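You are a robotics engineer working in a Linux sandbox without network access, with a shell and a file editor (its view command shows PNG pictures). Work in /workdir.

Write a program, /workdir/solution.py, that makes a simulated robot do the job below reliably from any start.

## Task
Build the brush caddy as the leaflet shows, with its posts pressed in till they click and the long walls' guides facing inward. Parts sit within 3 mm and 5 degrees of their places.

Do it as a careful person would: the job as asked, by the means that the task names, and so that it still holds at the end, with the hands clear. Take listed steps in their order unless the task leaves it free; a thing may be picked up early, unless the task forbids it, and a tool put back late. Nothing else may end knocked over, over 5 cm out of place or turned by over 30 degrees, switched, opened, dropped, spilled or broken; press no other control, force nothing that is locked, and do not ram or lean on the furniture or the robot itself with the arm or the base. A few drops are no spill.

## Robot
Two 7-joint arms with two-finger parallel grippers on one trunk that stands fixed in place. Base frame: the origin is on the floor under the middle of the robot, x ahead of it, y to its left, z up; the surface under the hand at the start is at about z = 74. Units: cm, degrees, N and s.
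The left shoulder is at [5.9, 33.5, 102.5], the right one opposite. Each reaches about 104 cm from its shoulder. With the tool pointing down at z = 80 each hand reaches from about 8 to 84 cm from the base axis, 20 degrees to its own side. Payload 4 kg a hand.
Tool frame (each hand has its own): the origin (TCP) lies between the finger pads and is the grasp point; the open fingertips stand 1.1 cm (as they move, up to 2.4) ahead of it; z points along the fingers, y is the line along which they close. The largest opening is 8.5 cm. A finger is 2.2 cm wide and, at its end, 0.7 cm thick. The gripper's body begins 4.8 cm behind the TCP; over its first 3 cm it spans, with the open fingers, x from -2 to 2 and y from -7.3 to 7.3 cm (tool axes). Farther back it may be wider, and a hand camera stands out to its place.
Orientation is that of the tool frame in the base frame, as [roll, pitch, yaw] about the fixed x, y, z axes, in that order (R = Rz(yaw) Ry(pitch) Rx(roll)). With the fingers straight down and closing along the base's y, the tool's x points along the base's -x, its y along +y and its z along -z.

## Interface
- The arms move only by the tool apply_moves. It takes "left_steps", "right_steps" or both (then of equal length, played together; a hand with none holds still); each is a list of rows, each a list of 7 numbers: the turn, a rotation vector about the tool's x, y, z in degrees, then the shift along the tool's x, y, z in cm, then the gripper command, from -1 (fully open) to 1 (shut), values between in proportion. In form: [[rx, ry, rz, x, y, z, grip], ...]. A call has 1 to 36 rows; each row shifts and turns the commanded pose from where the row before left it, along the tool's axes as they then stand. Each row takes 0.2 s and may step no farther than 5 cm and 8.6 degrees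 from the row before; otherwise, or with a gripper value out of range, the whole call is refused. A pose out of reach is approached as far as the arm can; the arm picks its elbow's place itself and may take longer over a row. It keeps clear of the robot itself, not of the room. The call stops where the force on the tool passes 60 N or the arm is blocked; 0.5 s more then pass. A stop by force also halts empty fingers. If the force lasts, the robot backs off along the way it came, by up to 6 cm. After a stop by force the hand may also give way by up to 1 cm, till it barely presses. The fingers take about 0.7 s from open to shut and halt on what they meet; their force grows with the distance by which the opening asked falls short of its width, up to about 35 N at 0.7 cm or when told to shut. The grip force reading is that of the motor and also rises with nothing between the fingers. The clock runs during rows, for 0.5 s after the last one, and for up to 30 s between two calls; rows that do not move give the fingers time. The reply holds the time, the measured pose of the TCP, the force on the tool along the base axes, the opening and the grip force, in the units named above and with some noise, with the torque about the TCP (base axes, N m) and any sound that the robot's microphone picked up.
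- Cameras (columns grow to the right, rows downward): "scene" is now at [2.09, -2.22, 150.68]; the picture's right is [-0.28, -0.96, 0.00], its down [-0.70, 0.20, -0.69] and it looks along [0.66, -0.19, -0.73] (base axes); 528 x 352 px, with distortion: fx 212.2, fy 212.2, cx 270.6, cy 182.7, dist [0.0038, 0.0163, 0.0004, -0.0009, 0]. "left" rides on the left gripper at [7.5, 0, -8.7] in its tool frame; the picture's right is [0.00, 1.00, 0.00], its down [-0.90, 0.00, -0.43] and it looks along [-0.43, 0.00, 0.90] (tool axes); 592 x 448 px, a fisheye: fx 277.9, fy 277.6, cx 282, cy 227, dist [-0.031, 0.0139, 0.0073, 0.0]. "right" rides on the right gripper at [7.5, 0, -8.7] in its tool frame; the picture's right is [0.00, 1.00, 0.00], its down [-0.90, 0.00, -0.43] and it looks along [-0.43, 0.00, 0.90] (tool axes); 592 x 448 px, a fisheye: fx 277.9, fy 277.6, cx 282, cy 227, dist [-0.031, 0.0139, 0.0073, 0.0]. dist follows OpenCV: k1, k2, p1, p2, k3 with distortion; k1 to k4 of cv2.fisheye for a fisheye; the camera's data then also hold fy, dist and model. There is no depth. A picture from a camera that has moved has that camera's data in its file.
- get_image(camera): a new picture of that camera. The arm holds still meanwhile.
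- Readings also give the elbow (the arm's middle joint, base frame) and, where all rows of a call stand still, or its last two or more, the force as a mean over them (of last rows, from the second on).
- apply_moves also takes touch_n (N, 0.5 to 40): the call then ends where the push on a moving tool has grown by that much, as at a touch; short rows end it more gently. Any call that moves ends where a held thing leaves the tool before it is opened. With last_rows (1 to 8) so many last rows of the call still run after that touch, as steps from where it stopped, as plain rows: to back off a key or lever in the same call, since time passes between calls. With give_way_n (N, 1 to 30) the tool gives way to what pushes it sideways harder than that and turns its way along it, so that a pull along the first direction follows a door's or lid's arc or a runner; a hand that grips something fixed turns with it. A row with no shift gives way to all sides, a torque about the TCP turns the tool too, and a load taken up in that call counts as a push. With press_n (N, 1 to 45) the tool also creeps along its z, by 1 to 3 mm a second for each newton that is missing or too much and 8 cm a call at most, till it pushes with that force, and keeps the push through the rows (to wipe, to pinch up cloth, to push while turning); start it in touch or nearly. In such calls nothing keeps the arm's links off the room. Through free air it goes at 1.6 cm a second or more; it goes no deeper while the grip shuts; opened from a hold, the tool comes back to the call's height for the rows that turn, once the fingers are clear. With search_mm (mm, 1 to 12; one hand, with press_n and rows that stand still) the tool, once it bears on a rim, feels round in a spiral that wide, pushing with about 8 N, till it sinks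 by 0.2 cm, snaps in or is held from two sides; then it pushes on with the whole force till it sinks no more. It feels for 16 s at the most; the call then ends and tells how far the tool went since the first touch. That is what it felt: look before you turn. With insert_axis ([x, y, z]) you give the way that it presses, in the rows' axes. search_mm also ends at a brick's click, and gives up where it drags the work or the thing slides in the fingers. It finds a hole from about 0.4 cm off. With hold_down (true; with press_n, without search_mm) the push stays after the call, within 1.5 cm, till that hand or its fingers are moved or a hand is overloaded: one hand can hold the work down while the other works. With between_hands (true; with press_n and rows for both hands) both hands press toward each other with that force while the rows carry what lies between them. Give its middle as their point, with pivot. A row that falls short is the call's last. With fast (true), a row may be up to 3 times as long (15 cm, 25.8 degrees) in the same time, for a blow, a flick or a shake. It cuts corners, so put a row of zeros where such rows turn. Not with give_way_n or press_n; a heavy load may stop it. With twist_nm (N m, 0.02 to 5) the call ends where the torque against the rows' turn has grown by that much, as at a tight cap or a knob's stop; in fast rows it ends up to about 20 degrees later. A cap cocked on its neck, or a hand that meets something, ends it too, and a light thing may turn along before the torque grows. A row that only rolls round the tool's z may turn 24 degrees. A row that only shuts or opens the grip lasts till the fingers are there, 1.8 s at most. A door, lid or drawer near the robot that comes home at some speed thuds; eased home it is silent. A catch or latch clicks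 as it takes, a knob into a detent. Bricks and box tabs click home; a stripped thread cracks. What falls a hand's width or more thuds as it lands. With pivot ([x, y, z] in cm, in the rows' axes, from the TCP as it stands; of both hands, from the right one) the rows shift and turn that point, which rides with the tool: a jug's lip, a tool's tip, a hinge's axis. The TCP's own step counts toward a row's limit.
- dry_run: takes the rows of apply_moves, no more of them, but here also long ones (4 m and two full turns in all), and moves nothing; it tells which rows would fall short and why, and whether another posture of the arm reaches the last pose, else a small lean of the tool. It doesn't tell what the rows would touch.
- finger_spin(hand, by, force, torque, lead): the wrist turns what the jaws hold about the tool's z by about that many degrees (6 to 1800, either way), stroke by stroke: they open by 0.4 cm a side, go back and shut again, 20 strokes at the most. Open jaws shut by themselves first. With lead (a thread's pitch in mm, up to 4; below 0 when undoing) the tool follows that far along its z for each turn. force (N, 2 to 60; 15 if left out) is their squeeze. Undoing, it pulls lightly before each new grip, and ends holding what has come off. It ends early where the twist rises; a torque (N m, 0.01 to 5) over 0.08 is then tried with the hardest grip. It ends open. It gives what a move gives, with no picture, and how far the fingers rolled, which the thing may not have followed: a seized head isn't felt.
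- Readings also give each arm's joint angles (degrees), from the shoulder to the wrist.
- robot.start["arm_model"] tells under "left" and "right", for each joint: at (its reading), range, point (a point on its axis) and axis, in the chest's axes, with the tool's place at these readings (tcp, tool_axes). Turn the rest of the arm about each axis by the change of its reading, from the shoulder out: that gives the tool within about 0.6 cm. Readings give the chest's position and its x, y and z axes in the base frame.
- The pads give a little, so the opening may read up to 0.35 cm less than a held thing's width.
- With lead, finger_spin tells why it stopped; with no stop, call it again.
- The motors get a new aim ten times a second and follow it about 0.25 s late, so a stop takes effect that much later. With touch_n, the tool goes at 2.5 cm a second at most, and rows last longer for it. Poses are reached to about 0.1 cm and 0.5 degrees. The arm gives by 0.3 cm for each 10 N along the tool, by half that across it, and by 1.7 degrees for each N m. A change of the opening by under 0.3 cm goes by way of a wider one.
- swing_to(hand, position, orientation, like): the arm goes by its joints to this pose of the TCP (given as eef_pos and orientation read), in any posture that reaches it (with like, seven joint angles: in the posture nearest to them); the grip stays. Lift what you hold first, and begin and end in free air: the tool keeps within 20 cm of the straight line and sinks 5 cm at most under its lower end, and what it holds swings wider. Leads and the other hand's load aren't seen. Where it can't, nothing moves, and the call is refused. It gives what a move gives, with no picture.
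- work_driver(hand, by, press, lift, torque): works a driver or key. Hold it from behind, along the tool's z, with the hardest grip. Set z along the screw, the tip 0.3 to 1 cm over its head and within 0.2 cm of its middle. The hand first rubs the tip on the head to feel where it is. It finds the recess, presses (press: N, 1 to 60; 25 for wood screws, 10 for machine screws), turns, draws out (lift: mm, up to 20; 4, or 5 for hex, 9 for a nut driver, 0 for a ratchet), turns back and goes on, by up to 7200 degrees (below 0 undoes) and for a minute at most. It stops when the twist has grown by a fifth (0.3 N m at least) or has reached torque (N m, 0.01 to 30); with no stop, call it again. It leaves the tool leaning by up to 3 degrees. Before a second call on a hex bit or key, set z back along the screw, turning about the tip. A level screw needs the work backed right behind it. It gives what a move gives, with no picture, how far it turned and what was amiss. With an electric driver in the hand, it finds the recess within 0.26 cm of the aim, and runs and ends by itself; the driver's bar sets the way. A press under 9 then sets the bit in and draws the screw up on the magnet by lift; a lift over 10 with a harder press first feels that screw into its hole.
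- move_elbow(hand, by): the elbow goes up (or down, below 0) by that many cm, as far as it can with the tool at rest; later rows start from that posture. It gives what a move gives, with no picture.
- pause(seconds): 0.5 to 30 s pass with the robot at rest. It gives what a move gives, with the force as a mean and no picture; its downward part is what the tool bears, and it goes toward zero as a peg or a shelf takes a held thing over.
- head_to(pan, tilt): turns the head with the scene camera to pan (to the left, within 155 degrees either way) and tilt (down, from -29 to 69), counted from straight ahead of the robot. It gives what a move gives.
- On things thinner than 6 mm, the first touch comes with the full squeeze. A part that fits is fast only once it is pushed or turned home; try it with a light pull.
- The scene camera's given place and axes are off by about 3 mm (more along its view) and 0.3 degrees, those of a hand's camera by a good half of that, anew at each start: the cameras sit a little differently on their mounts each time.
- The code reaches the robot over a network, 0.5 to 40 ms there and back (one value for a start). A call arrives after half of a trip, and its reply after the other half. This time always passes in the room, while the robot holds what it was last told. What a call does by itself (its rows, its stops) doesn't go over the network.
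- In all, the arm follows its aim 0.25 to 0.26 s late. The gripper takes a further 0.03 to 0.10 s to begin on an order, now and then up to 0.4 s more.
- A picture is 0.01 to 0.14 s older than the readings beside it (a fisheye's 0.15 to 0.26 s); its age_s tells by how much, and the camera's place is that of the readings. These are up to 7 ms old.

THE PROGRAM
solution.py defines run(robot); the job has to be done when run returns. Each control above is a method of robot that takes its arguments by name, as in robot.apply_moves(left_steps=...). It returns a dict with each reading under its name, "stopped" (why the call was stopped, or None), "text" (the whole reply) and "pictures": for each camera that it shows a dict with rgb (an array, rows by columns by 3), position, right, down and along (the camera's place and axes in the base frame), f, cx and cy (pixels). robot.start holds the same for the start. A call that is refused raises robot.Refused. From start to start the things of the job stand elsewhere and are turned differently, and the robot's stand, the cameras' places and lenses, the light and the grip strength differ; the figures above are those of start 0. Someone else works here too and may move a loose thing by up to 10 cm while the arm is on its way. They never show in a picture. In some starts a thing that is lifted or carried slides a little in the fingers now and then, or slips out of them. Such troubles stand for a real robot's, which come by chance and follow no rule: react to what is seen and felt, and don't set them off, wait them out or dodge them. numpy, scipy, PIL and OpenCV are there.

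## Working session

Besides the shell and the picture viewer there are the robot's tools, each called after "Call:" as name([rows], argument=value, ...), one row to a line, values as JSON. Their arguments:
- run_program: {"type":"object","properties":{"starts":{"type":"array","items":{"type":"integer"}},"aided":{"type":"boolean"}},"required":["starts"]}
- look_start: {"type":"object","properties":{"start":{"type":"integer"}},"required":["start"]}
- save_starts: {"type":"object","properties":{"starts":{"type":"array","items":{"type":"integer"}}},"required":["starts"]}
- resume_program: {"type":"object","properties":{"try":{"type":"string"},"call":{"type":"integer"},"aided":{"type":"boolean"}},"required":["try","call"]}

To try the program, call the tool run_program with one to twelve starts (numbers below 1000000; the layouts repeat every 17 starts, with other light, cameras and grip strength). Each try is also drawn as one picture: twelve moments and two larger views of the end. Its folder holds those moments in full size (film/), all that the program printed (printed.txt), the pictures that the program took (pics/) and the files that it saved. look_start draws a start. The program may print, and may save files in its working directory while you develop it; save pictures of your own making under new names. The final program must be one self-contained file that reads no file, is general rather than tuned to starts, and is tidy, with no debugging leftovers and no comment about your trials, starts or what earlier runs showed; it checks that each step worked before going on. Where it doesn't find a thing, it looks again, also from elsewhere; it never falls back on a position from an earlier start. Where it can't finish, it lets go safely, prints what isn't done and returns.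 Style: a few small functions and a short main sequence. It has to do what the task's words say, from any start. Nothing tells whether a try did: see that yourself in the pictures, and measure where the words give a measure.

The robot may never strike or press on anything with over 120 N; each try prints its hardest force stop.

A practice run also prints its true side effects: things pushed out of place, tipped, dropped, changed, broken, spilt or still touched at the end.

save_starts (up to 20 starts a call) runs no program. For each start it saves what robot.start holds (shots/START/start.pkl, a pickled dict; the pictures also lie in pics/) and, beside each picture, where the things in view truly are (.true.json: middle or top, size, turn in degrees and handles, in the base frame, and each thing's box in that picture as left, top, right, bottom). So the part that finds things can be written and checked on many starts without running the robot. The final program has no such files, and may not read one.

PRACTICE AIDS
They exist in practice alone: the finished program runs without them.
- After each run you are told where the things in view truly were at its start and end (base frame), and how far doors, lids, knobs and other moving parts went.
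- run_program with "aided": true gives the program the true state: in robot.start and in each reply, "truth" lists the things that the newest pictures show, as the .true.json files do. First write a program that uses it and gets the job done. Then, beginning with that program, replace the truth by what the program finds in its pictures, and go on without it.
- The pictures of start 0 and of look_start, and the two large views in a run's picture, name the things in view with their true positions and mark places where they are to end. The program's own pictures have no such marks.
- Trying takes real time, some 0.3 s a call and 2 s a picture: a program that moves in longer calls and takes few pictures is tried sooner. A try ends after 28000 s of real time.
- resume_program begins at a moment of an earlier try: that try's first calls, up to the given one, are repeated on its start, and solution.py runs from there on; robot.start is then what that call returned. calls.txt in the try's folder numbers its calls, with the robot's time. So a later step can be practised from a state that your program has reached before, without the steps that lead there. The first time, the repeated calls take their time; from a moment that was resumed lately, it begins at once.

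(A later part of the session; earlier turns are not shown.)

```bash
cd /workdir && ls && wc -l src/*.py && cat src/a_geo.py
```

```text
dev
pics
runs
shots
solution.py
src
start0
  181 src/a_geo.py
  260 src/b_see.py
  157 src/c_move.py
  452 src/d_job.py
 1050 total
"""Builds the brush caddy: grate, posts, long walls, end walls, divider, rim.

Poses are 4x4 matrices in the robot's base frame (cm, degrees). Parts are found by colour and
measured by fitting their outlines to the hand cameras' pictures. One hand carries a part while
the other looks on from the side.
"""
from collections import namedtuple
from contextlib import suppress
from itertools import product

import cv2
import numpy as np
from numpy.linalg import inv, norm
from scipy.ndimage import distance_transform_edt, gaussian_filter1d, map_coordinates
from scipy.spatial.transform import Rotation

TABLE = 74.0
BOARDS = 76.0  # upright parts are hidden below this height, in the rack, the block or the base
SIGNS = (1, -1)


class Trouble(Exception):
    """A step has not worked."""


# ---------------------------------------------------------------- geometry

def frame(at=(0, 0, 0), yaw=0, pitch=0, roll=0):
    pose = np.eye(4)
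    pose[:3, :3] = Rotation.from_euler("xyz", [roll, pitch, yaw], degrees=True).as_matrix()
    pose[:3, 3] = at
    return pose


def from_step(step):
    """The pose given by a shift and a rotation vector."""
    pose = frame(step[:3])
    pose[:3, :3] = Rotation.from_rotvec(step[3:], degrees=True).as_matrix()
    return pose


def to_step(pose):
    return np.r_[pose[:3, 3], Rotation.from_matrix(pose[:3, :3]).as_rotvec(degrees=True)]


def place(pose, points):
    return np.asarray(points) @ pose[:3, :3].T + pose[:3, 3]


def raised(pose, by, up=(0, 0, 1)):
    return frame(np.multiply(up, by)) @ pose


def heading(pose):
    return np.degrees(np.arctan2(-pose[0, 1], pose[1, 1]))


def near(pose, other, distance, angle):
    step = to_step(inv(pose) @ other)
    return norm(step[:3]) < distance and norm(step[3:]) < angle


def unit(vectors):
    return vectors / (norm(vectors, axis=-1, keepdims=True) + 1e-12)


def box(x, y, z, rounding=0.05):
    """A box as a row: low corner, high corner, radius of its edges. A number n means -n to n."""
    spans = np.array([(-s, s) if np.isscalar(s) else sorted(s) for s in (x, y, z)])
    return np.r_[spans[:, 0], spans[:, 1], rounding]


def lattice(boxes, count):
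    """Points spread through the boxes, so many along each side."""
    return np.array([point for solid in boxes for point in product(*np.linspace(solid[:3], solid[3:6], count).T)])


def depth_in(boxes, points):
    """How deep each point lies in the boxes (below 0: how far outside)."""
    points = points[:, None]
    return np.minimum(points - boxes[:, :3], boxes[:, 3:6] - points).min(2).max(1)


def crossed(boxes, points, eye, margin, behind=0.0):
    """Whether the line of sight from each point to the eye passes through a box."""
    margin = np.reshape(margin, (-1, 1))
    ray = (eye - points)[:, None] + 1e-9
    low = (boxes[:, :3] - margin - points[:, None]) / ray
    high = (boxes[:, 3:6] + margin - points[:, None]) / ray
    enter, leave = np.minimum(low, high).max(2), np.maximum(low, high).min(2)
    return ((enter < leave) & (leave > -behind) & (enter < 0.92)).any(1)


# ---------------------------------------------------------------- the kit

def box_edges(solid):
    """Points on a box's edges, as rows: point, the normals of the two faces there, radius."""
    low, high, axes = solid[:3], solid[3:6], np.eye(3)
    for (along, a, b), sa, sb in product([(0, 1, 2), (1, 0, 2), (2, 0, 1)], SIGNS, SIGNS):
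        count = round(4.5 * np.sqrt((high - low)[along]))
        for share in (np.arange(count) + 1) / (count + 1):
            point = (low + high + (sa * axes[a] + sb * axes[b] + (2 * share - 1) * axes[along])
                     * (high - low)) / 2
            yield np.r_[point, sa * axes[a], sb * axes[b], solid[6]]


class Shape:
    """Boxes of one colour, and the lips of openings in their top (point, way into the opening)."""

    def __init__(self, name, colour, boxes, lips=()):
        self.name, self.colour, self.boxes = name, colour, np.array(boxes)
        self.centre = (self.boxes[:, :3].min(0) + self.boxes[:, 3:6].max(0)) / 2
        self.upright = self.centre[2] > 0
        edges = np.array([edge for solid in self.boxes for edge in box_edges(solid)])
        point, a, b = edges[:, :3], edges[:, 3:6], edges[:, 6:9]
        joint = np.maximum(depth_in(self.boxes, point + 0.02 * (a - b)),
                           depth_in(self.boxes, point + 0.02 * (b - a))) > 0
        lips = np.reshape([np.r_[at, 0, 0, 1, way, 0, 0] for at, way in lips], (-1, 10))
        self.edges = np.vstack([edges[~joint], lips])
        self.is_lip = np.arange(len(self.edges)) >= (~joint).sum()


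CORNERS = [(7.4 * sx, 3.9 * sy, 0) for sx, sy in product(SIGNS, SIGNS)]
AROUND = [np.array([np.cos(a), np.sin(a)]) for a in np.arange(8) * np.pi / 4]

# The origin is in the middle of the top for flat parts, and of the foot for upright ones.
BASE = Shape("base", "dark", [box(9, 5.5, (-1.35, 0), 0.08)])
GRATE = Shape("drain grate", "grey",
              [box(5.95, 2.45, (-0.4, 0))] + [box(5.95, (2.05 * s, 2.45 * s), (-1.8, 0)) for s in SIGNS],
              [((0.9 * i - 4.95 + 0.22 * s, y, 0), (-s, 0))
               for i, s, y in product(range(12), SIGNS, (-1.2, 0, 1.2))]
              + [((0.9 * i - 4.95, 1.8 * s, 0), (0, -s)) for i, s in product(range(12), SIGNS)])
POST = Shape("post", "dark",
             [box((0.3 * sx, sx), (0.3 * sy, sy), (0, 9), 0.16) for sx, sy in product(SIGNS, SIGNS)]
             + [box(0.5, 0.5, (-1, 9)), box(0.38, 0.38, (8, 10), 0.37)])
LONG_WALL = Shape("long wall", "teal", [box(6.8, 0.2, (0, 8.6))]
                  + [box((0.3 * s, 0.55 * s), (0, 0.7), (0, 8.5)) for s in SIGNS])
END_WALL = Shape("end wall", "teal", [box(3.3, 0.2, (0, 8.6))])
DIVIDER = Shape("divider", "orange", [box(3.6, 0.2, (0, 7.7))])
RIM = Shape("top rim", "grey",
            [box(8.6, (3.1 * s, 5.1 * s), (-0.8, 0)) for s in SIGNS]
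            + [box((6.4 * s, 8.6 * s), 5.1, (-0.8, 0)) for s in SIGNS],
            [(np.add(corner, np.r_[0.48 * way, 0]), -way) for corner, way in product(CORNERS, AROUND)])


class Part:
    def __init__(self, shape, pose):
        self.shape, self.pose, self.found = shape, pose, False

    @property
    def corners(self):
        return place(self.pose, lattice(self.shape.boxes, 2))

    @property
    def stands(self):
        return self.shape.upright and self.pose[2, 2] > 0.9


def middle(parts):
    return np.mean([part.pose[:3, 3] for part in parts], 0) * (1, 1, 0)


def shift_all(parts, change):
    for part in parts:
        part.pose = change @ part.pose


def fingertip(width):
    """How far the fingertips stand ahead of the TCP at this opening."""
    return np.sqrt(32.66 - (width / 2 - 0.55) ** 2) - 3.27


def hand_boxes(width):
    """The gripper in its tool frame: body, wrist, camera, then each finger's pad, back and links."""
    tip, half = fingertip(width), width / 2
    boxes = [box(2, 4.3, (-8, -4.8)), box(4.5, 4.5, (-31, -8)), box((4, 9.5), 2, (-13, -9.2))]
    for s in SIGNS:
        boxes += [box(1.1, (s * half, s * (half + 0.75)), (tip - 3.8, tip)),
                  box(0.8, (s * half, s * (half + 1.35)), (tip - 3.8, tip - 0.5)),
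                  box(1.9, (s * half, s * (half + 3.1)), (-7, tip - 3.5))]
    return np.array(boxes)
```

```bash
cd /workdir && cat src/b_see.py
```

```text
# ---------------------------------------------------------------- seeing

# Weights of red, green and blue by which each colour stands out from whatever lies behind it.
CONTRAST = {"dark": (-0.1, -0.3, -0.1), "grey": (0, 0, 1), "teal": (-1, 0.5, 0.5), "orange": (0.6, 0, -0.7)}
PROFILE_STEP = 0.5
SURE = 0.55  # the share of its outline by which a part counts as seen


class View:
    """A hand camera's picture, its colours scaled so that the green table top reads (1, 1, 1)."""

    def __init__(self, picture, hand, grippers):
        self.lens, self.hand, self.grippers = picture, hand, grippers
        self.given = frame(picture["position"])
        self.given[:3, :3] = np.transpose([picture[axis] for axis in ("right", "down", "along")])
        rgb = np.asarray(picture["rgb"], np.float32)
        r, g, b = rgb.transpose(2, 0, 1)
        table = (g > 1.04 * r) & (g > 1.02 * b) & (r > 0.6 * g) & (g > 50)
        self.rgb = rgb / (np.median(rgb[table], 0) if table.mean() > 0.01 else np.float32([115, 137, 118]))
        self.levels = {colour: self.rgb @ np.float32(weights) for colour, weights in CONTRAST.items()}
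        r, g, b = cv2.GaussianBlur(self.rgb, (0, 0), 0.7).transpose(2, 0, 1)
        self.masks = {"dark": (g < 0.68) & (r > 1.02 * g) & (r < 1.6 * g) & (b > 0.9 * g),
                      "grey": (b > 0.85) & (b > 1.1 * g) & (b > r) & (r > 0.95 * g),
                      "teal": (r < 0.72 * g) & (b > 0.95 * g),
                      "orange": (r > 1.65 * g) & (b < 0.75 * g) & (g > 0.3)}

    @property
    def pose(self):
        return self.given @ self.hand.mount

    def project(self, points):
        x, y, z = np.moveaxis(place(inv(self.pose), points), -1, 0)
        radius = np.hypot(x, y) + 1e-9
        angle = np.arctan2(radius, z)
        scale = angle * np.polyval([*self.lens["dist"][::-1], 1], angle ** 2) / radius
        return np.stack([x * scale * self.lens["f"] + self.lens["cx"],
                         y * scale * self.lens["fy"] + self.lens["cy"]], -1)

    def shows(self, points, others, alike=()):
        """Which points lie in the picture, neither behind one of the others nor before one of the alike."""
        pixel = self.project(points)
        seen = ((pixel > 4) & (pixel < np.array(self.rgb.shape[1::-1]) - 5)).all(1)
        seen &= norm(pixel - (self.lens["cx"], self.lens["cy"]), axis=1) < self.lens["f"]
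        for pose, boxes, behind in ([(*gripper, 0) for gripper in self.grippers]
                                    + [(part.pose, part.shape.boxes, 2 * (part in alike)) for part in others]):
            back = inv(pose)
            seen[seen] = ~crossed(boxes, place(back, points[seen]), place(back, self.pose[:3, 3]), 0.1, behind)
        return seen


def outline(view, part, scene):
    """The visible points of a part's outline: places, pixels, outward normals in the picture."""
    shape, eye = part.shape, place(inv(part.pose), view.pose[:3, 3])
    point, a, b, radius = np.split(shape.edges, [3, 6, 9], axis=1)
    ray, along = unit(eye - point), np.cross(a, b)
    front_a, front_b = (ray * a).sum(1) > 0, (ray * b).sum(1) > 0
    out = np.cross(along, ray)
    keep = np.where(shape.is_lip, ray[:, 2] > 0.4, front_a != front_b) & (norm(out, axis=1) > 0.3)
    out = unit(out) * np.sign((out * np.where(shape.is_lip[:, None], b, a + b)).sum(1, keepdims=True))
    point = point + radius * (out - a - b)
    keep &= shape.is_lip | ~crossed(shape.boxes, point + 0.06 * out, eye, -0.3 * shape.boxes[:, 6], behind=1)
    keep &= (place(part.pose, point)[:, 2] > BOARDS) | (not part.stands)
    alike = [other for other in scene if other.stands and other.shape.colour == shape.colour]
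    keep[keep] = view.shows(place(part.pose, point[keep]), scene - {part}, alike)
    point, along, out = (place(part.pose, p[keep]) for p in (point, point + 0.01 * along, point + 0.01 * out))
    pixel = view.project(point)
    normal = unit(view.project(along) - pixel)[:, ::-1] * (1, -1)
    normal *= np.sign(((view.project(out) - pixel) * normal).sum(1, keepdims=True))
    return point, pixel, normal


def edge_profiles(view, part, pixel, normal, offsets):
    """For each pixel, the strength of the part's edge at these offsets along its normal."""
    spots = (pixel[:, None, None] + offsets[:, None, None] * normal[:, None, None]
             + np.arange(-2, 3)[:, None] * (normal[:, ::-1] * (1, -1))[:, None, None])
    level = np.median(map_coordinates(view.levels[part.shape.colour], [spots[..., 1], spots[..., 0]],
                                      order=1, mode="nearest"), 2)
    return -gaussian_filter1d(level, 0.8 / PROFILE_STEP, order=1, mode="nearest") / PROFILE_STEP


def by_motion(pose, points, slope):
    """Pixels moved for each cm and degree that the points move along and about the pose's axes."""
    slope = slope @ pose[:3, :3]
    return np.hstack([slope, np.radians(np.cross(place(inv(pose), points), slope))])


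def best_guess(motion, strength, offsets):
    """The step, in units of its expected spread, that lays most points on edges."""
    random, best = np.random.default_rng(0), np.zeros((1, motion.shape[1]))
    support = np.clip(strength, 0, None) / (abs(strength) + 0.05)
    for spread in (1, 0.5, 0.25, 0.12, 0.06):
        blur = max(0.5, 0.4 * spread * np.median(norm(motion, axis=1)))
        smooth = gaussian_filter1d(support, blur / PROFILE_STEP, mode="constant")
        smooth[:, [0, -1]] = 0
        steps = np.vstack([best, best[random.integers(len(best), size=1200)]
                           + spread * random.normal(size=(1200, motion.shape[1]))])
        index = np.clip(np.rint((steps @ motion.T - offsets[0]) / PROFILE_STEP), 0, len(offsets) - 1)
        score = smooth[np.arange(len(smooth)), index.astype(int)].mean(1)
        best = steps[np.argsort(-score * np.exp(-0.01 * (steps ** 2).sum(1)))[:12]]
    return best[0]


def nearest_edges(strength, offsets):
    """For each point the offset of the edge that it belongs to, and a weight for that edge."""
    before, here, after = strength[:, :-2], strength[:, 1:-1], strength[:, 2:]
    peaks = np.where((here >= before) & (here > after) & (here > 0.015), here, 0)
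    pick = np.arange(len(peaks)), (peaks * np.exp(-(2 * offsets[1:-1] / offsets[-1]) ** 2)).argmax(1)
    bend = np.minimum(before - 2 * here + after, -1e-9)[pick]
    offset = offsets[1:-1][pick[1]] + PROFILE_STEP * np.clip((before - after)[pick] / (2 * bend), -1, 1)
    return offset, np.minimum(peaks[pick] / 0.04, 1)


def measure(parts, axes, view, scene, calibrate, offsets):
    """For each outline point: how it moves with the parts and the cameras, and its edge profile."""
    motion, strength = [], []
    for part in parts:
        point, pixel, normal = outline(view, part, {*scene, *parts})
        slope = np.stack([((view.project(point + 0.01 * axis) - pixel) * normal).sum(1) / 0.01
                          for axis in np.eye(3)], 1)
        motion.append(np.hstack([by_motion(axes, point, slope)] + [
            -by_motion(view.pose, point, slope) * (hand is view.hand) for hand in calibrate]))
        strength.append(edge_profiles(view, part, pixel, normal, offsets))
    return np.vstack(motion), np.vstack(strength)


def solve(motion, offset, weight, tolerances, so_far):
    """The least-squares step for these offsets, with less and less regard for those that stray."""
    step = np.zeros(len(so_far))
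    for tolerance in tolerances:
        weighted = motion.T * weight / (1 + ((offset - motion @ step) / tolerance) ** 2)
        step = np.linalg.solve(weighted @ motion + np.eye(len(step)), weighted @ offset - so_far)
    return step


def fit(parts, views, spread, scene=(), about=np.eye(4), calibrate=()):
    """Moves the parts, as one body, onto their outlines in the pictures.

    spread: the expected error along and about the axes of about, a pose relative to the first part.
    The cameras of the hands in calibrate are corrected at the same time.
    """
    spread = np.r_[spread, [0.3, 0.3, 0.4, 0.3, 0.3, 0.3] * len(calibrate)]
    total = np.zeros(len(spread))
    for reach in (24, 4, 3, 3):
        axes, offsets = parts[0].pose @ about, np.arange(-reach, reach + 0.1, PROFILE_STEP)
        measured = [measure(parts, axes, view, scene, calibrate, offsets) for view in views]
        motion, strength = map(np.vstack, zip(*measured))
        if len(motion) < 12:
            return
        if reach <= 4:
            step = solve(motion * spread, *nearest_edges(strength, offsets), (reach / 3, 0.6, 0.4, 0.4), total)
        elif calibrate:
            guesses = [own * spread @ best_guess(own * spread, edges, offsets) for own, edges in measured if len(own)]
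            step = solve(motion * spread, np.concatenate(guesses), 1, (20, 4, 2, 1, 1), total)
        else:
            step = best_guess(motion * spread, strength, offsets)
        total += step
        steps = (step * spread).reshape(-1, 6)
        shift_all(parts, axes @ from_step(steps[0]) @ inv(axes))
        for hand, change in zip(calibrate, steps[1:]):
            hand.mount = hand.mount @ from_step(change)


def agreement(parts, views, scene=()):
    """The share of the parts' outlines that lies on edges in the pictures."""
    offsets = np.arange(-3, 3.1, PROFILE_STEP)
    strength = [edge_profiles(view, part, *outline(view, part, {*scene, *parts})[1:], offsets)
                for view, part in product(views, parts)]
    offset, weight = nearest_edges(np.vstack(strength), offsets)
    return (weight * (abs(offset) < 1)).sum() / (len(weight) + 8)


GRID = 0.3
GRID_X, GRID_Y = np.arange(26, 94, GRID), np.arange(-70, 62, GRID)


def colour_map(views, colour, heights, others):
    """How often each spot over the table shows the colour, leaving out the other parts."""
    spots = np.stack(np.meshgrid(GRID_X, GRID_Y, np.mean(heights)), -1).reshape(-1, 3)
    hits, looks = np.zeros((2, len(GRID_Y), len(GRID_X)), np.float32)
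    for view in views:
        seen, mask = view.shows(spots, others).reshape(hits.shape), np.float32(view.masks[colour])
        for z in heights:
            pixel = view.project(spots + (0, 0, z - np.mean(heights))).reshape(*hits.shape, 2)
            hits += seen * cv2.remap(mask, pixel.astype(np.float32), None, cv2.INTER_LINEAR)
            looks += seen
    return hits / (looks + 0.2), looks > 0


def footprint(parts, yaw):
    """A pattern that is positive on the turned parts and negative just around them."""
    cover = np.zeros((101, 101), np.uint8)
    turn = frame(yaw=yaw) @ frame(-middle(parts))
    for part in parts:
        for solid in part.shape.boxes:
            corners = place(turn @ part.pose, lattice([solid], 2))
            hull = cv2.convexHull(np.int32((corners[:, :2] / GRID + 50) * 16))
            cv2.fillConvexPoly(cover, hull, 1, shift=4)
    ring = cv2.dilate(cover, cv2.getStructuringElement(cv2.MORPH_ELLIPSE, (11, 11))) - cover
    return np.float32(cover / cover.sum() - ring / ring.sum())


def candidates(parts, views, yaws, others, count):
    """The changes of pose that lay the parts on the best patches of their colour."""
    top = parts[0].corners[:, 2].max()
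    heights = np.linspace(top - 6.5, top - 1.5, 4) if parts[0].stands else [top]
    colours, seen = colour_map(views, parts[0].shape.colour, heights, others)
    scores = np.array([cv2.filter2D(colours, -1, footprint(parts, yaw)) for yaw in yaws]) * seen
    changes = []
    for _ in range(count):
        turn, row, column = np.unravel_index(scores.argmax(), scores.shape)
        if scores.max() > 0.12:
            changes.append(frame((GRID_X[column], GRID_Y[row], 0), yaws[turn]) @ frame(-middle(parts)))
        scores[:, max(row - 8, 0):row + 9, max(column - 8, 0):column + 9] = 0
    return changes


CELL, CELLS = 0.4, (110, 110, 34)


def colour_volume(views, colour, corner, others):
    """For the cells from this corner on: 0 where the views agree on the colour, else the distance to there."""
    cells = corner + CELL * np.indices(CELLS).reshape(3, -1).T
    hits = np.array([map_coordinates(np.float32(view.masks[colour]), view.project(cells).T[::-1], order=1)
                     for view in views])
    filled = hits.sum(0) > 1
    alike = [part for part in others if part.shape.colour == colour]
    seen = np.array([view.shows(cells[filled], others, alike) for view in views])
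    filled[filled] = ((hits[:, filled] - 0.6) * seen).sum(0) > 0.45
    return np.minimum(distance_transform_edt(~filled.reshape(CELLS), CELL), 3)


def pose_in(volume, corner, shape, seed):
    """The pose at which the shape lies best within the volume, from rounds of random trials."""
    random, count = np.random.default_rng(seed), 2500
    points = 0.93 * (lattice(shape.boxes, 4) - shape.centre)
    points = points[random.permutation(len(points))[:80]] / CELL
    at = random.choice(np.argwhere(volume == volume.min()), count)
    turn = Rotation.from_quat(random.normal(size=(count, 4)))
    for spread in (1.2, 1, 0.8, 0.6, 0.4, 0.3, 0.2, 0.1, 0):
        cells = at[:, :, None] + turn.as_matrix() @ points.T
        misfit = map_coordinates(volume, cells.transpose(1, 0, 2), order=1, cval=3).mean(1)
        best = np.resize(misfit.argsort()[:30], count)
        at = at[best] + spread / CELL * random.normal(size=(count, 3))
        turn = Rotation.from_rotvec(0.22 * spread * random.normal(size=(count, 3))) * turn[best]
    return from_step(np.r_[corner + CELL * at[0], turn[0].as_rotvec(degrees=True)]) @ frame(-shape.centre)


def fit_best(parts, views, changes, spread, scene=(), about=np.eye(4), least=SURE):
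    """Fits the parts from several first guesses and keeps the best, if any agrees well enough."""
    best, others = None, set(scene) - set(parts)
    for trial in [[Part(part.shape, change @ part.pose) for part in parts] for change in changes]:
        fit(trial, views, spread, others, about)
        share = agreement(trial, views, others)
        if share > least:
            best, least = trial, share + 0.01
    if best:
        shift_all(parts, best[0].pose @ inv(parts[0].pose))
    return bool(best)
```

```bash
cd /workdir && cat src/c_move.py
```

```text
# ---------------------------------------------------------------- moving

DOWN = frame(pitch=180)
UPPER_ARM, FOREARM, WRIST_TO_TCP, WIDE_OPEN = 42.0, 31.4, 30.9, 8.5
SLOW, TOUCH = 0.15, 6
ELBOW_UP = [0, 20, -20, 90, 10, 72]


def tool(at, yaw, tilt=0):
    return frame(at, yaw, -tilt) @ DOWN


def aimed(at, yaw, tilt, distance):
    """The tool pose from which the hand's camera looks at a point."""
    return tool(at, yaw, tilt) @ frame(np.multiply((0.43, 0, -0.9), distance) - (7.5, 0, -8.7))


def lean_and_yaw(pose):
    """A tool pose as seven numbers: place, lean from straight down (a rotation vector), yaw."""
    lean = unit(np.cross(pose[:3, 2], (0, 0, 1))) * np.degrees(np.arccos(np.clip(-pose[2, 2], -1, 1)))
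    return np.r_[pose[:3, 3], lean, heading(from_step(np.r_[0, 0, 0, -lean]) @ pose)]


def wrapped(angle):
    return (angle + 180) % 360 - 180


class Hand:
    def __init__(self, name, side):
        self.name, self.side, self.shoulder = name, side, np.array([5.9, 33.5 * side, 102.5])
        self.pose, self.width, self.twist = np.eye(4), WIDE_OPEN, 0
        self.mount, self.opening = np.eye(4), WIDE_OPEN
        self.load = self.grip = self.slot = None

    def posture(self, pose):
        """The arm at a tool pose, elbow up: its reach and bearing, the wrist's bend and twist."""
        span = place(pose, (0, 0, -WRIST_TO_TCP)) - self.shoulder
        along = min((UPPER_ARM ** 2 - FOREARM ** 2 + span @ span) / (2 * norm(span)), UPPER_ARM)
        up = unit(np.cross(span, np.cross((0, 0.2 * self.side, 1), span)))
        elbow = along * unit(span) + np.sqrt(UPPER_ARM ** 2 - along ** 2) * up
        x, y, z = unit(span - elbow) @ pose[:3, :3]
        return norm(span), *np.degrees([np.arctan2(span[1], span[0]), np.arccos(z), -self.side * np.arctan2(y, x)])

    def strain(self, pose):
        """Near 0 for an easy pose, 10 and more for one at the arm's limits."""
        reach, _, bend, twist = self.posture(pose)
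        excess = [(reach - 67) / 1.7, (35 - bend) / 5, (bend - 100) / 4, (abs(twist) - 145) / 7]
        return (np.clip(excess, 0, None) ** 2).sum()

    def course(self, goal, unwind):
        """The ends of a straight move; with unwind it turns the way round that the wrist allows."""
        start, end = lean_and_yaw(self.pose), lean_and_yaw(goal)
        turn = wrapped(end[6] - start[6])
        if unwind:
            _, bearing, _, twist = self.posture(goal)
            needed = bearing - self.posture(self.pose)[1] - self.side * (twist - self.twist)
            turn += 360 * round((needed - turn) / 360)
        end[6] = start[6] + turn
        return start, end

    def rows(self, start, end, count):
        poses = [from_step(at[:6]) @ tool((0, 0, 0), at[6]) for at in np.linspace(start, end, count + 1)]
        return [self.row(to_step(inv(before) @ after)) for before, after in zip(poses, poses[1:])]

    def row(self, step=np.zeros(6)):
        return [*step[3:].tolist(), *step[:3].tolist(), float(1 - 2 * self.opening / WIDE_OPEN)]

    def holds(self):
        return self.width > 0.12 and abs(self.width - self.grip.width) < 0.45

    def bringing(self, pose):
        """The tool pose that brings the load to this pose."""
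        return pose @ inv(self.load.pose) @ self.pose


class Rig:
    """The robot, with the latest readings."""

    def __init__(self, robot):
        self.robot, self.hands = robot, (Hand("left", 1), Hand("right", -1))
        self.sounds = ""
        self.read(robot.start)

    def other(self, hand):
        return self.hands[hand is self.hands[0]]

    def holder(self):
        return next((hand for hand in self.hands if hand.load), None)

    def read(self, reply):
        for hand in self.hands:
            pose = frame(reply[f"{hand.name}_eef_pos"], *reply[f"{hand.name}_orientation"][::-1])
            if hand.load:
                shift_all([hand.load], pose @ inv(hand.pose))
            hand.pose, hand.width = pose, reply[f"{hand.name}_width"]
            hand.twist = reply[f"{hand.name}_joint angles"][6]
        self.sounds += str(reply.get("heard", ""))
        return reply

    def send(self, rows, **options):
        """Plays each hand's rows until they end or the robot stops."""
        for first in range(0, max(map(len, rows.values())), 36):
            steps = {f"{hand.name}_steps": own[first:first + 36] for hand, own in rows.items()}
            reply = self.read(self.robot.apply_moves(**steps, **options))
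            hand = self.holder()
            if hand and not hand.holds():
                lost, hand.load, hand.opening = hand.load, None, WIDE_OPEN
                raise Trouble(f"the {lost.shape.name} slipped out")
            if reply["stopped"]:
                break
        return reply

    def move(self, goals, step=4.5, unwind=False, **options):
        """Moves the hands straight to their goals, by at most step a row."""
        courses = {hand: hand.course(goal, unwind) for hand, goal in goals.items()}
        count = 1 + int(max(max(norm(way[:3]) / step, (norm(way[3:6]) + abs(way[6])) / 8.4)
                            for way in (end - start for start, end in courses.values())))
        return self.send({hand: hand.rows(*course, count) for hand, course in courses.items()}, **options)

    def swing(self, hand, goal):
        """Goes by the joints, in the posture with the elbow up; stays put if there is no way."""
        angles = Rotation.from_matrix(goal[:3, :3]).as_euler("xyz", degrees=True)
        with suppress(self.robot.Refused):
            self.read(self.robot.swing_to(hand=hand.name, position=goal[:3, 3].tolist(), orientation=angles.tolist(),
                                          like=ELBOW_UP + [float(hand.posture(goal)[3])]))

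    def travel(self, goals):
        """Moves the hands through the free air over the parts."""
        self.move(goals, unwind=True)
        for hand, goal in goals.items():
            if not near(hand.pose, goal, 1.5, 4):
                self.swing(hand, goal)

    def feel(self, hand, goal, step, force=TOUCH):
        """Moves straight to the goal; returns whether it got there without a touch."""
        return not self.move({hand: goal}, step, touch_n=force)["stopped"] and near(hand.pose, goal, 1, 3)

    def sink(self, hand, by, step, force=TOUCH):
        return self.feel(hand, raised(hand.pose, -by), step, force)

    def creep(self, hand, goal, up=(0, 0, 1)):
        """Comes down to the goal, slowly at the end, since the arm is true only in slow moves."""
        return (self.feel(hand, raised(goal, 2.2, up), 0.5)
                and self.feel(hand, raised(hand.pose, -1.2, up), SLOW)
                and self.feel(hand, goal, SLOW))

    def fingers(self, hand, opening):
        hand.opening = opening
        return self.send({hand: [hand.row()]})

    def look(self, *hands):
        self.read(self.robot.pause(seconds=0.5))
        grippers = [(hand.pose, hand_boxes(hand.width)) for hand in self.hands]
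        return [View(self.robot.get_image(camera=hand.name)["pictures"][hand.name], hand, grippers)
                for hand in hands or self.hands]
```

```bash
cd /workdir && cat src/d_job.py
```

```text
# ---------------------------------------------------------------- choosing grips and viewpoints

CLEAR = 87.3  # a height above all the parts
GAP = 1.7  # how much wider than a part the fingers open
TILTS = (0, 12, -12, 24, -24, 34, -34)
PANELS = (LONG_WALL, END_WALL, DIVIDER)

# Where and how deep a part is gripped, how it may be turned in its slot, and how high it enters.
Handling = namedtuple("Handling", "spots yaws width depth turns entry")
HANDLING = {
    GRATE: Handling([(x, 0, 0) for x in (0, -2, 2, -4, 4)], (0, 180), 4.9, 1.2, (0, 180), 1.0),
    POST: Handling([(0, 0, 9)], (0, 90, 180, 270), 2.0, 3.6, (0, 90, 180, 270), 1.0),
    LONG_WALL: Handling([(0, 0.25, 8.6)], (0, 180), 0.9, 3.4, (0,), 9.0),
    END_WALL: Handling([(0, 0, 8.6)], (0, 180), 0.4, 3.4, (0, 180), 9.0),
    DIVIDER: Handling([(0, 0, 7.7)], (0, 180), 0.4, 3.4, (0, 180), 7.8),
    RIM: Handling([(2 * sx, 4.1 * sy, 0) for sx, sy in product(SIGNS, SIGNS)], (0, 180), 2.0, 1.3, (0, 180), 1.0)}

# Where a fallen part can be pinched: the spot, the axis along which the fingers close, the width.
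PINCHES = {
    GRATE: [((4 * s, 0, -0.9), 1, 4.9) for s in SIGNS] + [((4, 1.8 * s, -0.9), 2, 1.8) for s in SIGNS],
    POST: [((0, 0, 2.5), axis, 2.0) for axis in (0, 1)],
    LONG_WALL: [((0, 0.45, 2), 0, 1.1)] + [((5.5 * s, 0, 3), 1, 0.4) for s in SIGNS],
    END_WALL: [((0, 0, 2), 0, 6.6)] + [((2 * s, 0, 2), 1, 0.4) for s in SIGNS],
    DIVIDER: [((0, 0, 1.7), 0, 7.2)] + [((2.3 * s, 0, 1.7), 1, 0.4) for s in SIGNS],
    RIM: [(spot, 2, 0.8) for s in SIGNS for spot in ((0, 4.1 * s, -0.4), (7.5 * s, 0, -0.4))]}

# The tool's pose relative to the part as the fingers close and as they hold it, and its way back (tool axes).
Grip = namedtuple("Grip", "closing holding back width effort")


def grips(shape):
    """The ways to hold a part from above, for setting it in."""
    how = HANDLING[shape]
    rolls = (0, 10, -10, 20, -20) if shape is GRATE else (0,)
    for spot, roll, yaw, tilt in product(how.spots, rolls, how.yaws, TILTS):
        centre = raised(frame(spot), abs(tilt) / 60 - how.depth / 2 - max(abs(roll) - 10, 0) / 12)
        pose = tool((0, 0, 0), yaw, tilt) @ frame((0, 0, how.depth / 2 - fingertip(how.width)))
        yield Grip(centre @ frame(roll=roll) @ pose, centre @ pose, pose[2, :3], how.width,
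                   (tilt / 15) ** 2 + (roll / 8) ** 2 + abs(spot[0]) / 2)


def pinches(part):
    """The ways to pinch a fallen part from above, leaving its top free for the other hand."""
    up = part.pose[2, :3]
    for (spot, axis, width), sign, tilt in product(PINCHES[part.shape], SIGNS, TILTS):
        if abs(up[axis]) < 0.75:
            y, pose = sign * np.eye(3)[axis], frame(spot)
            x = unit(np.cross(up, y))
            pose[:3, :3] = np.transpose([x, y, np.cross(x, y)])
            pose = pose @ frame(pitch=tilt) @ frame((0, 0, 0.8 - fingertip(width)))
            yield Grip(pose, pose, np.array([0, 0, -1]), width, (tilt / 10) ** 2 + 20 * up[axis] ** 2 + x[2] - up @ spot)


def aloft(shape, pose):
    """The pose straight above this one at which the part clears all others."""
    return raised(pose, CLEAR - Part(shape, pose).corners[:, 2].min())


def obstacles(scene, part):
    return np.vstack([place(other.pose, other.shape.edges[:, :3]) for other in scene if other is not part])


def clash(pose, grip, points):
    """Near 0 if the gripper comes to this pose well clear of the points, 10 and more if it meets them."""
    points = place(inv(pose), points[norm(points - pose[:3, 3], axis=1) < 20])
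    boxes = hand_boxes(min(grip.width + GAP, WIDE_OPEN))
    depth = max(depth_in(boxes, points - by * grip.back).max(initial=-9) for by in (0, 2, 4))
    return 30 * max(depth + 0.6, 0) ** 2


def taking(hand, part, grip, points):
    """How hard it is for the hand to take the part with this grip."""
    pose, above = part.pose @ grip.closing, aloft(part.shape, part.pose) @ grip.closing
    return grip.effort + hand.strain(pose) + hand.strain(above) / 2 + clash(pose, grip, points)


def setting(hand, shape, grip, goal, points):
    """How hard it is to set a part in with this grip, and the turn in its slot that makes it easiest."""
    def cost(pose):
        above = aloft(shape, pose) @ grip.holding
        return hand.strain(pose @ grip.holding) + hand.strain(above) + clash(pose @ grip.holding, grip, points)

    return min((cost(goal @ frame(yaw=turn)), turn) for turn in HANDLING[shape].turns)


def choose_grip(options, part, goal, points):
    """Of the options (cost, hand, grip), the hand and grip that suit the goal best, and the turn there."""
    best, choice = np.inf, None
    for cost, hand, grip in sorted(options, key=lambda option: option[0]):
        if cost < best:
            more, turn = setting(hand, part.shape, grip, goal, points)
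            if cost + more < best:
                best, choice = cost + more, (hand, grip, frame(yaw=turn))
    return choice


def meeting(giver, taker, grip):
    """The pose of the giver's load at which the other hand can best take it with this grip."""
    def cost(hand, pose):
        wrist = place(pose, (0, 0, -WRIST_TO_TCP))
        return hand.strain(pose) + (max(118 - wrist[2], 0) / 8) ** 2 + (max(18 - hand.side * wrist[1], 0) / 6) ** 2

    turns = Rotation.from_quat(np.random.default_rng(0).normal(size=(3000, 4))).as_rotvec(degrees=True)
    poses = [from_step(np.r_[52, 0, 99, turn]) @ frame(-giver.load.shape.centre) for turn in turns]
    return min(poses, key=lambda pose: cost(giver, giver.bringing(pose)) + cost(taker, pose @ grip.holding))


def crowding(pose, other_pose):
    """Near 0 while the two grippers keep well apart, 10 and more when they come close."""
    boxes = hand_boxes(WIDE_OPEN)
    return max(depth_in(boxes, place(inv(pose) @ other_pose, lattice(boxes, 3))).max() + 6, 0) ** 2


def viewpoint(hand, spot, other_poses):
    """A pose from which this hand sees the spot from the side, clear of the other hand."""
    options = [(aimed((*spot[:2], CLEAR), yaw * hand.side, 35, distance), distance / 5 + abs(yaw - 280) / 30)
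               for yaw, distance in product((255, 270, 285, 300), (34, 38, 43, 49, 56))]
    return min(options, key=lambda option: option[1] + hand.strain(option[0])
               + sum(crowding(option[0], pose) for pose in other_poses))[0]


def showing(hand, hover):
    """The pose near hover that turns a held panel's face to the other hand."""
    corners, twist = place(inv(hand.pose), hand.load.corners), hand.posture(hover)[3]
    poses = [hover @ frame(yaw=turn) for turn in (0, 25, -25, 50, -50, 75, -75)]
    poses = [raised(pose, CLEAR - place(pose, corners)[:, 2].min()) for pose in poses]
    return min(poses, key=lambda pose: hand.strain(pose) + 6 * max(0.85 - abs(pose[1, 1]), 0)
               + ((hand.posture(pose)[3] - twist) / 85) ** 2)


def parked(hand, spot):
    """A pose at the hand's own side, well away from the other hand at the spot."""
    y = hand.side * np.clip(hand.side * spot[1] + 35, 25, 65)
    return tool((45, y, 108), 285 * hand.side, 20)


# ---------------------------------------------------------------- finding the parts

BASE_TOP = 75.55
SURVEY = [((45, 22, 105), 15), ((62, 28, 103), 25), ((56, 42, 103), 25)]

# How far a first guess may be off, along and about three axes.
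ON_TABLE = (0.5, 0.5, 0.002, 0.002, 0.002, 2)
LEANING = (0.7, 0.5, 0.6, 4, 5, 4)
FALLEN = (0.8, 0.8, 0.8, 6, 6, 6)
IN_HAND = (0.3, 0.05, 0.4, 1, 2.5, 0.3)
IN_PLACE = (0.15, 0.15, 0.3, 1, 1, 1)


class Bench:
    """What stands on the table: the caddy as far as it is built, and the loose parts in their groups."""

    def __init__(self, base):
        self.base, self.caddy = base, [base]
        self.groups = [[Part(RIM, frame((0, 0, 77.4)))],
                       [Part(POST, frame((0, 6 * i, 75.6))) for i in range(4)],
                       [Part(LONG_WALL, frame((x, 0, 74.6), 90)) for x in (0, 5.5)]
                       + [Part(END_WALL, frame((-5.95, 5.8 * s, 74.6), 90)) for s in SIGNS],
                       [Part(DIVIDER, frame((0, 0, 74.6)))],
                       [Part(GRATE, frame((0, 0, 76.6)))]]

    def scene(self):
        """All the parts whose place is known."""
        return [part for parts in [self.caddy] + self.groups for part in parts if part.found]

    def single_out(self, shape):
        """The nearest loose part of this shape, which from now on is a group of its own."""
        part = min((part for parts in self.groups for part in parts if part.shape is shape),
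                   key=lambda part: norm(part.pose[:2, 3]))
        self.groups = [[other for other in parts if other is not part] for parts in self.groups if parts != [part]]
        self.groups.append([part])
        return part

    def add_to_caddy(self, part, slot):
        self.groups.remove([part])
        self.caddy.append(part)
        part.pose = self.base.pose @ slot


def locate(parts, views, scene):
    """Measures parts that stand about where they were; returns whether they do."""
    level = inv(parts[0].pose) @ frame(middle(parts))
    return fit_best(parts, views, [np.eye(4)], ON_TABLE, scene, level)


def search(parts, views, scene, least=SURE):
    """Looks all over the table for parts that stand together; returns whether they were found."""
    others, turn = set(scene) - set(parts), 90 if len({part.shape for part in parts}) == 1 else 180
    changes = candidates(parts, views, np.arange(-turn, turn, 3), others, 3)
    if parts[0].shape is not GRATE:
        return fit_best(parts, views, changes, ON_TABLE, others, least=least)
    flat = frame((*parts[0].pose[:2, 3], 76.6), heading(parts[0].pose))
    changes = [change @ flat @ frame((x, 0, 0), roll=roll) @ inv(parts[0].pose)
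               for change, x, roll in product(changes, (-0.6, 0.6), (-17, 0, 17))]
    return fit_best(parts, views, changes, LEANING, others)


def search_near(part, views, scene):
    """Looks for a part near its last place, however it lies; returns whether it was found."""
    last, centre = part.pose, frame(part.shape.centre)
    corner = np.r_[last[:2, 3] - CELL * CELLS[0] / 2, TABLE]
    volume = colour_volume(views, part.shape.colour, corner, set(scene) - {part})
    guesses = [last] + [pose_in(volume, corner, part.shape, seed) for seed in range(6)]
    if not fit_best([part], views, [guess @ inv(last) for guess in guesses], FALLEN, scene, centre, 0.35):
        return False

    def tumble(pose):
        """Parts fall on their foot and topple, which tells ends apart that look alike."""
        return norm(pose[:3, 3] - (*last[:2, 3], TABLE)) + norm(to_step(inv(last) @ pose)[3:]) / 20

    flips = [part.pose @ centre @ frame((0, 0, 0), *angles) @ inv(centre)
             for angles in [(0, 0, 0), *180 * np.eye(3)]]
    changes, part.pose = [pose @ inv(last) for pose in sorted(flips, key=tumble)], last
    return fit_best([part], views, changes, np.divide(FALLEN, 2), scene, centre)


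def survey(rig, stops):
    views = []
    for (x, y, z), yaw in stops:
        rig.travel({hand: tool((x, y * hand.side, z), yaw * hand.side, 5) for hand in rig.hands})
        views += rig.look()
    return views


def look_round(rig, spot):
    """Pictures of the spot from all the sides that the nearer hand reaches."""
    spot = np.clip(spot, (35, -55, 78), (75, 55, 78))
    hand, views = rig.hands[int(spot[1] < 0)], []
    for pose in sorted((aimed(spot, yaw, 8, 30) for yaw in range(0, 360, 60)), key=lambda pose: hand.posture(pose)[3]):
        if hand.strain(pose) < 8:
            rig.travel({hand: pose, rig.other(hand): parked(rig.other(hand), spot)})
            views += rig.look(hand)
    return views


def find_base(rig):
    """Finds the base and, on it, sets both cameras right. Returns it with the pictures taken."""
    for stops in (SURVEY[:2], SURVEY, SURVEY):
        base, views = Part(BASE, frame((0, 0, BASE_TOP))), survey(rig, stops)
        if not search([base], views, (), 0.3):
            continue
        x, y = base.pose[:2, 3]
        rig.travel({hand: tool((x - 2, y + 17 * hand.side, 94), 170 * hand.side) for hand in rig.hands})
        views += rig.look()
        rig.travel({hand: aimed((x, y, 88), 285 * hand.side, 35, 35) for hand in rig.hands})
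        views += rig.look()
        fit([base], views, ON_TABLE, calibrate=rig.hands)
        if min(agreement([base], pair) for pair in (views[:2], views[-4:-2], views[-2:])) > 0.45:
            return base, views
        for hand in rig.hands:
            hand.mount = np.eye(4)
    raise Trouble("the base was not found")


def take_stock(rig, bench, views):
    """Finds the caddy and each group of loose parts in the views, where they were or elsewhere."""
    held = [[hand.load] for hand in rig.hands]
    missing = [parts for parts in [bench.caddy] + bench.groups if parts not in held]
    for find in (locate, search):
        for parts in missing:
            found = find(parts, views, bench.scene())
            for part in parts:
                part.found = found
        missing = [parts for parts in missing if not parts[0].found]


def look_again(rig, bench, part):
    """Looks over the whole table, and closely at the part unless it is held. Returns the pictures."""
    views = survey(rig, SURVEY)
    take_stock(rig, bench, views)
    if not rig.holder():
        views += look_round(rig, part.pose[:3, 3])
        part.found = search_near(part, views, bench.scene()) or part.found
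    for missing in (bench.base, part):
        if not missing.found:
            raise Trouble(f"the {missing.shape.name} was not found")
    return views


def measure_load(hand, views, scene):
    """Finds how the part sits in the fingers, where it may have slid."""
    part, slides = hand.load, [frame((0, 0, -by)) for by in (0, -0.7, 1, 2, 3)]
    return any(fit_best([part], views, slides, np.multiply(IN_HAND, wider), scene, inv(part.pose) @ hand.pose, least)
               for wider, least in ((1, SURE), (4, SURE), (1, 0.4)))


# ---------------------------------------------------------------- the job

STEPS = ([(GRATE, frame((0, 0, 0.8)))]
         + [(POST, frame(corner)) for corner in CORNERS]
         + [(LONG_WALL, frame((0, -3.9 * s, 0), 90 - 90 * s)) for s in SIGNS]
         + [(END_WALL, frame((7.4 * s, 0, 0), 90)) for s in SIGNS]
         + [(DIVIDER, frame((0, 0, 0.8), 90)), (RIM, frame((0, 0, 9.8)))])
OFFSETS = [(0, 0), (0, 0)] + [0.15 * AROUND[3 * i % 8] for i in range(8)]


def grasp(rig, hand, part, grip):
    """Closes the fingers on the part, which then rides with this hand alone."""
    goal, hand.grip = part.pose @ grip.closing, grip
    up = goal[:3, :3] @ grip.back
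    rig.move({hand: raised(goal, 5.5, up)}, step=3)
    rig.creep(hand, goal, up)
    rig.fingers(hand, 0)
    if not hand.holds():
        let_go(rig, hand)
        raise Trouble(f"the {part.shape.name} was not gripped")
    part.pose = hand.pose @ frame(place(inv(hand.pose), goal[:3, 3]) * (1, 0, 1)) @ inv(grip.holding)
    hand.load, rig.other(hand).load = part, None


def let_go(rig, hand):
    """Opens the fingers and draws them back, clear of all parts."""
    hand.load = None
    rig.fingers(hand, min(hand.grip.width + GAP, WIDE_OPEN))
    rig.move({hand: hand.pose @ frame(4.6 * hand.grip.back)}, step=1.5)
    hand.opening = WIDE_OPEN
    rig.move({hand: hand.pose @ frame(8 * hand.grip.back)}, step=3)


def pick_up(rig, bench, part, slot):
    """Lifts the part: ready for its slot if it is upright enough, else in a pinch."""
    points, goal, fallen = obstacles(bench.scene(), part), bench.base.pose @ slot, part.pose[2, 2] < 0.57
    options = [(taking(hand, part, grip, points) + max(-hand.side * (part.pose - goal)[1, 3], 0) / 5, hand, grip)
               for hand, grip in product(rig.hands, pinches(part) if fallen else grips(part.shape))]
    if fallen:
        (_, hand, grip), turn = min(options, key=lambda option: option[0]), None
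    else:
        hand, grip, turn = choose_grip(options, part, goal, points)
    hand.opening, hand.slot = min(grip.width + GAP, WIDE_OPEN), None if fallen else slot @ turn
    rig.travel({hand: aloft(part.shape, part.pose) @ grip.closing,
                rig.other(hand): parked(rig.other(hand), part.pose[:3, 3])})
    if not locate([part], rig.look(hand), bench.scene()):
        raise Trouble(f"the {part.shape.name} is not where it was")
    grasp(rig, hand, part, grip)
    rig.move({hand: raised(hand.pose, 2.5)}, step=1)
    rig.move({hand: hand.bringing(raised(aloft(part.shape, part.pose), 6 * fallen))}, step=3)


def hand_over(rig, bench, giver, slot):
    """Passes a pinched part to the other hand, which takes it ready for its slot."""
    part, taker = giver.load, rig.other(giver)
    gripper = place(giver.pose, lattice(hand_boxes(giver.width + GAP), 5))
    options = [(grip.effort + clash(part.pose @ grip.closing, grip, gripper), taker, grip) for grip in grips(part.shape)]
    _, grip, turn = choose_grip(options, part, bench.base.pose @ slot, obstacles(bench.scene(), part))
    pose = meeting(giver, taker, grip)
    taker.opening, taker.slot = grip.width + GAP, slot @ turn
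    rig.travel({giver: giver.bringing(pose), taker: pose @ grip.closing @ frame(14 * grip.back)})
    measure_load(giver, rig.look(), bench.scene())
    grasp(rig, taker, part, grip)
    let_go(rig, giver)


def take_aim(rig, bench, hand):
    """Holds the part over its slot while both cameras measure it and the caddy."""
    part, other, goal = hand.load, rig.other(hand), bench.base.pose @ hand.slot
    hover = hand.bringing(aloft(part.shape, goal))
    shown = showing(hand, hover) if part.shape in PANELS else hover
    rig.travel({hand: shown, other: viewpoint(other, goal[:3, 3], [shown, hover, hand.bringing(goal)])})
    views = rig.look()
    measure_load(hand, views, bench.scene())
    if not locate(bench.caddy, views, bench.scene()):
        raise Trouble("the base is not where it was")
    rig.move({hand: hand.bringing(aloft(part.shape, bench.base.pose @ hand.slot))})


def lower(rig, hand, goal):
    """Lowers the load into its place, a post till it clicks; returns whether it went in."""
    part, entry = hand.load, HANDLING[hand.load.shape].entry
    rig.sounds = ""
    free = rig.creep(hand, hand.bringing(raised(goal, entry + 0.3)))
    free = free and rig.sink(hand, 1.1 if part.shape is POST else 1.4, SLOW)
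    if free and entry > 2:
        rig.sink(hand, part.pose[2, 3] - goal[2, 3] + 0.4, 0.4)
    print("down", to_step(inv(goal) @ part.pose))
    inside = part.pose[2, 3] - goal[2, 3] < 0.7
    if part.shape is not POST:
        return inside or place(hand.pose, lattice(hand_boxes(hand.width), 2))[:, 2].min() < BASE_TOP + 0.2
    for force in (10, 25):
        if inside and (force < 20 or "snap" not in rig.sounds):
            rig.sink(hand, 1.3, SLOW, force)
    return "snap" in rig.sounds


def put_in(rig, bench, hand):
    """Sets the load into its slot, aiming afresh after each touch on the way."""
    for offset in OFFSETS:
        take_aim(rig, bench, hand)
        height = hand.pose[2, 3]
        if lower(rig, hand, bench.base.pose @ hand.slot @ frame((*offset, 0))):
            return let_go(rig, hand)
        rig.move({hand: raised(hand.pose, height - hand.pose[2, 3])}, step=2)
    raise Trouble(f"the {hand.load.shape.name} does not go in")


def seated(rig, bench, part, slot, views):
    """Whether the part is home: a post by its click, any other part as the pictures show it."""
    if rig.holder() or part.shape is POST:
        return not rig.holder() and rig.sounds.rfind("snap") > rig.sounds.rfind("pop")
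    locate(bench.caddy, views, bench.scene())
    seen = Part(part.shape, bench.base.pose @ slot)
    shown = fit_best([seen], views, [np.eye(4), frame((0, 0, 0.8))], IN_PLACE, set(bench.scene()) - {part})
    print("placed", shown, to_step(inv(bench.base.pose @ slot) @ seen.pose))
    return (shown and near(seen.pose, bench.base.pose @ slot, 0.35, 4)
            and norm(seen.corners.mean(0) - part.corners.mean(0)) < 2.5)


def attempt(rig, bench, part, slot, again):
    """One try at a part, from wherever it now is; returns whether it is home."""
    if again and seated(rig, bench, part, slot, look_again(rig, bench, part)):
        return True
    if not rig.holder():
        pick_up(rig, bench, part, slot)
    if rig.holder().slot is None:
        hand_over(rig, bench, rig.holder(), slot)
    put_in(rig, bench, rig.holder())
    return seated(rig, bench, part, slot, [] if part.shape is POST else rig.look())


def put_back(rig, hand, pose):
    with suppress(Trouble):
        rig.travel({hand: hand.bringing(aloft(hand.load.shape, pose))})
        rig.creep(hand, hand.bringing(pose))
    let_go(rig, hand)


def install(rig, bench, shape, slot):
    part = bench.single_out(shape)
    origin, rig.sounds = part.pose, ""
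    for count in range(6):
        try:
            if attempt(rig, bench, part, slot, count > 0 or not part.found):
                return bench.add_to_caddy(part, slot)
        except Trouble as trouble:
            print(f"Looking again, since {trouble}.")
    if rig.holder():
        put_back(rig, rig.holder(), origin)
    raise Trouble(f"the {shape.name} could not be set in")


def run(robot):
    rig = Rig(robot)
    for hand in rig.hands:
        (x, y, z), yaw = SURVEY[0]
        rig.swing(hand, tool((x, y * hand.side, z), yaw * hand.side, 5))
    base, views = find_base(rig)
    bench = Bench(base)
    take_stock(rig, bench, views)
    for shape, slot in STEPS:
        install(rig, bench, shape, slot)
    rig.travel({hand: parked(hand, base.pose[:3, 3]) for hand in rig.hands})
```

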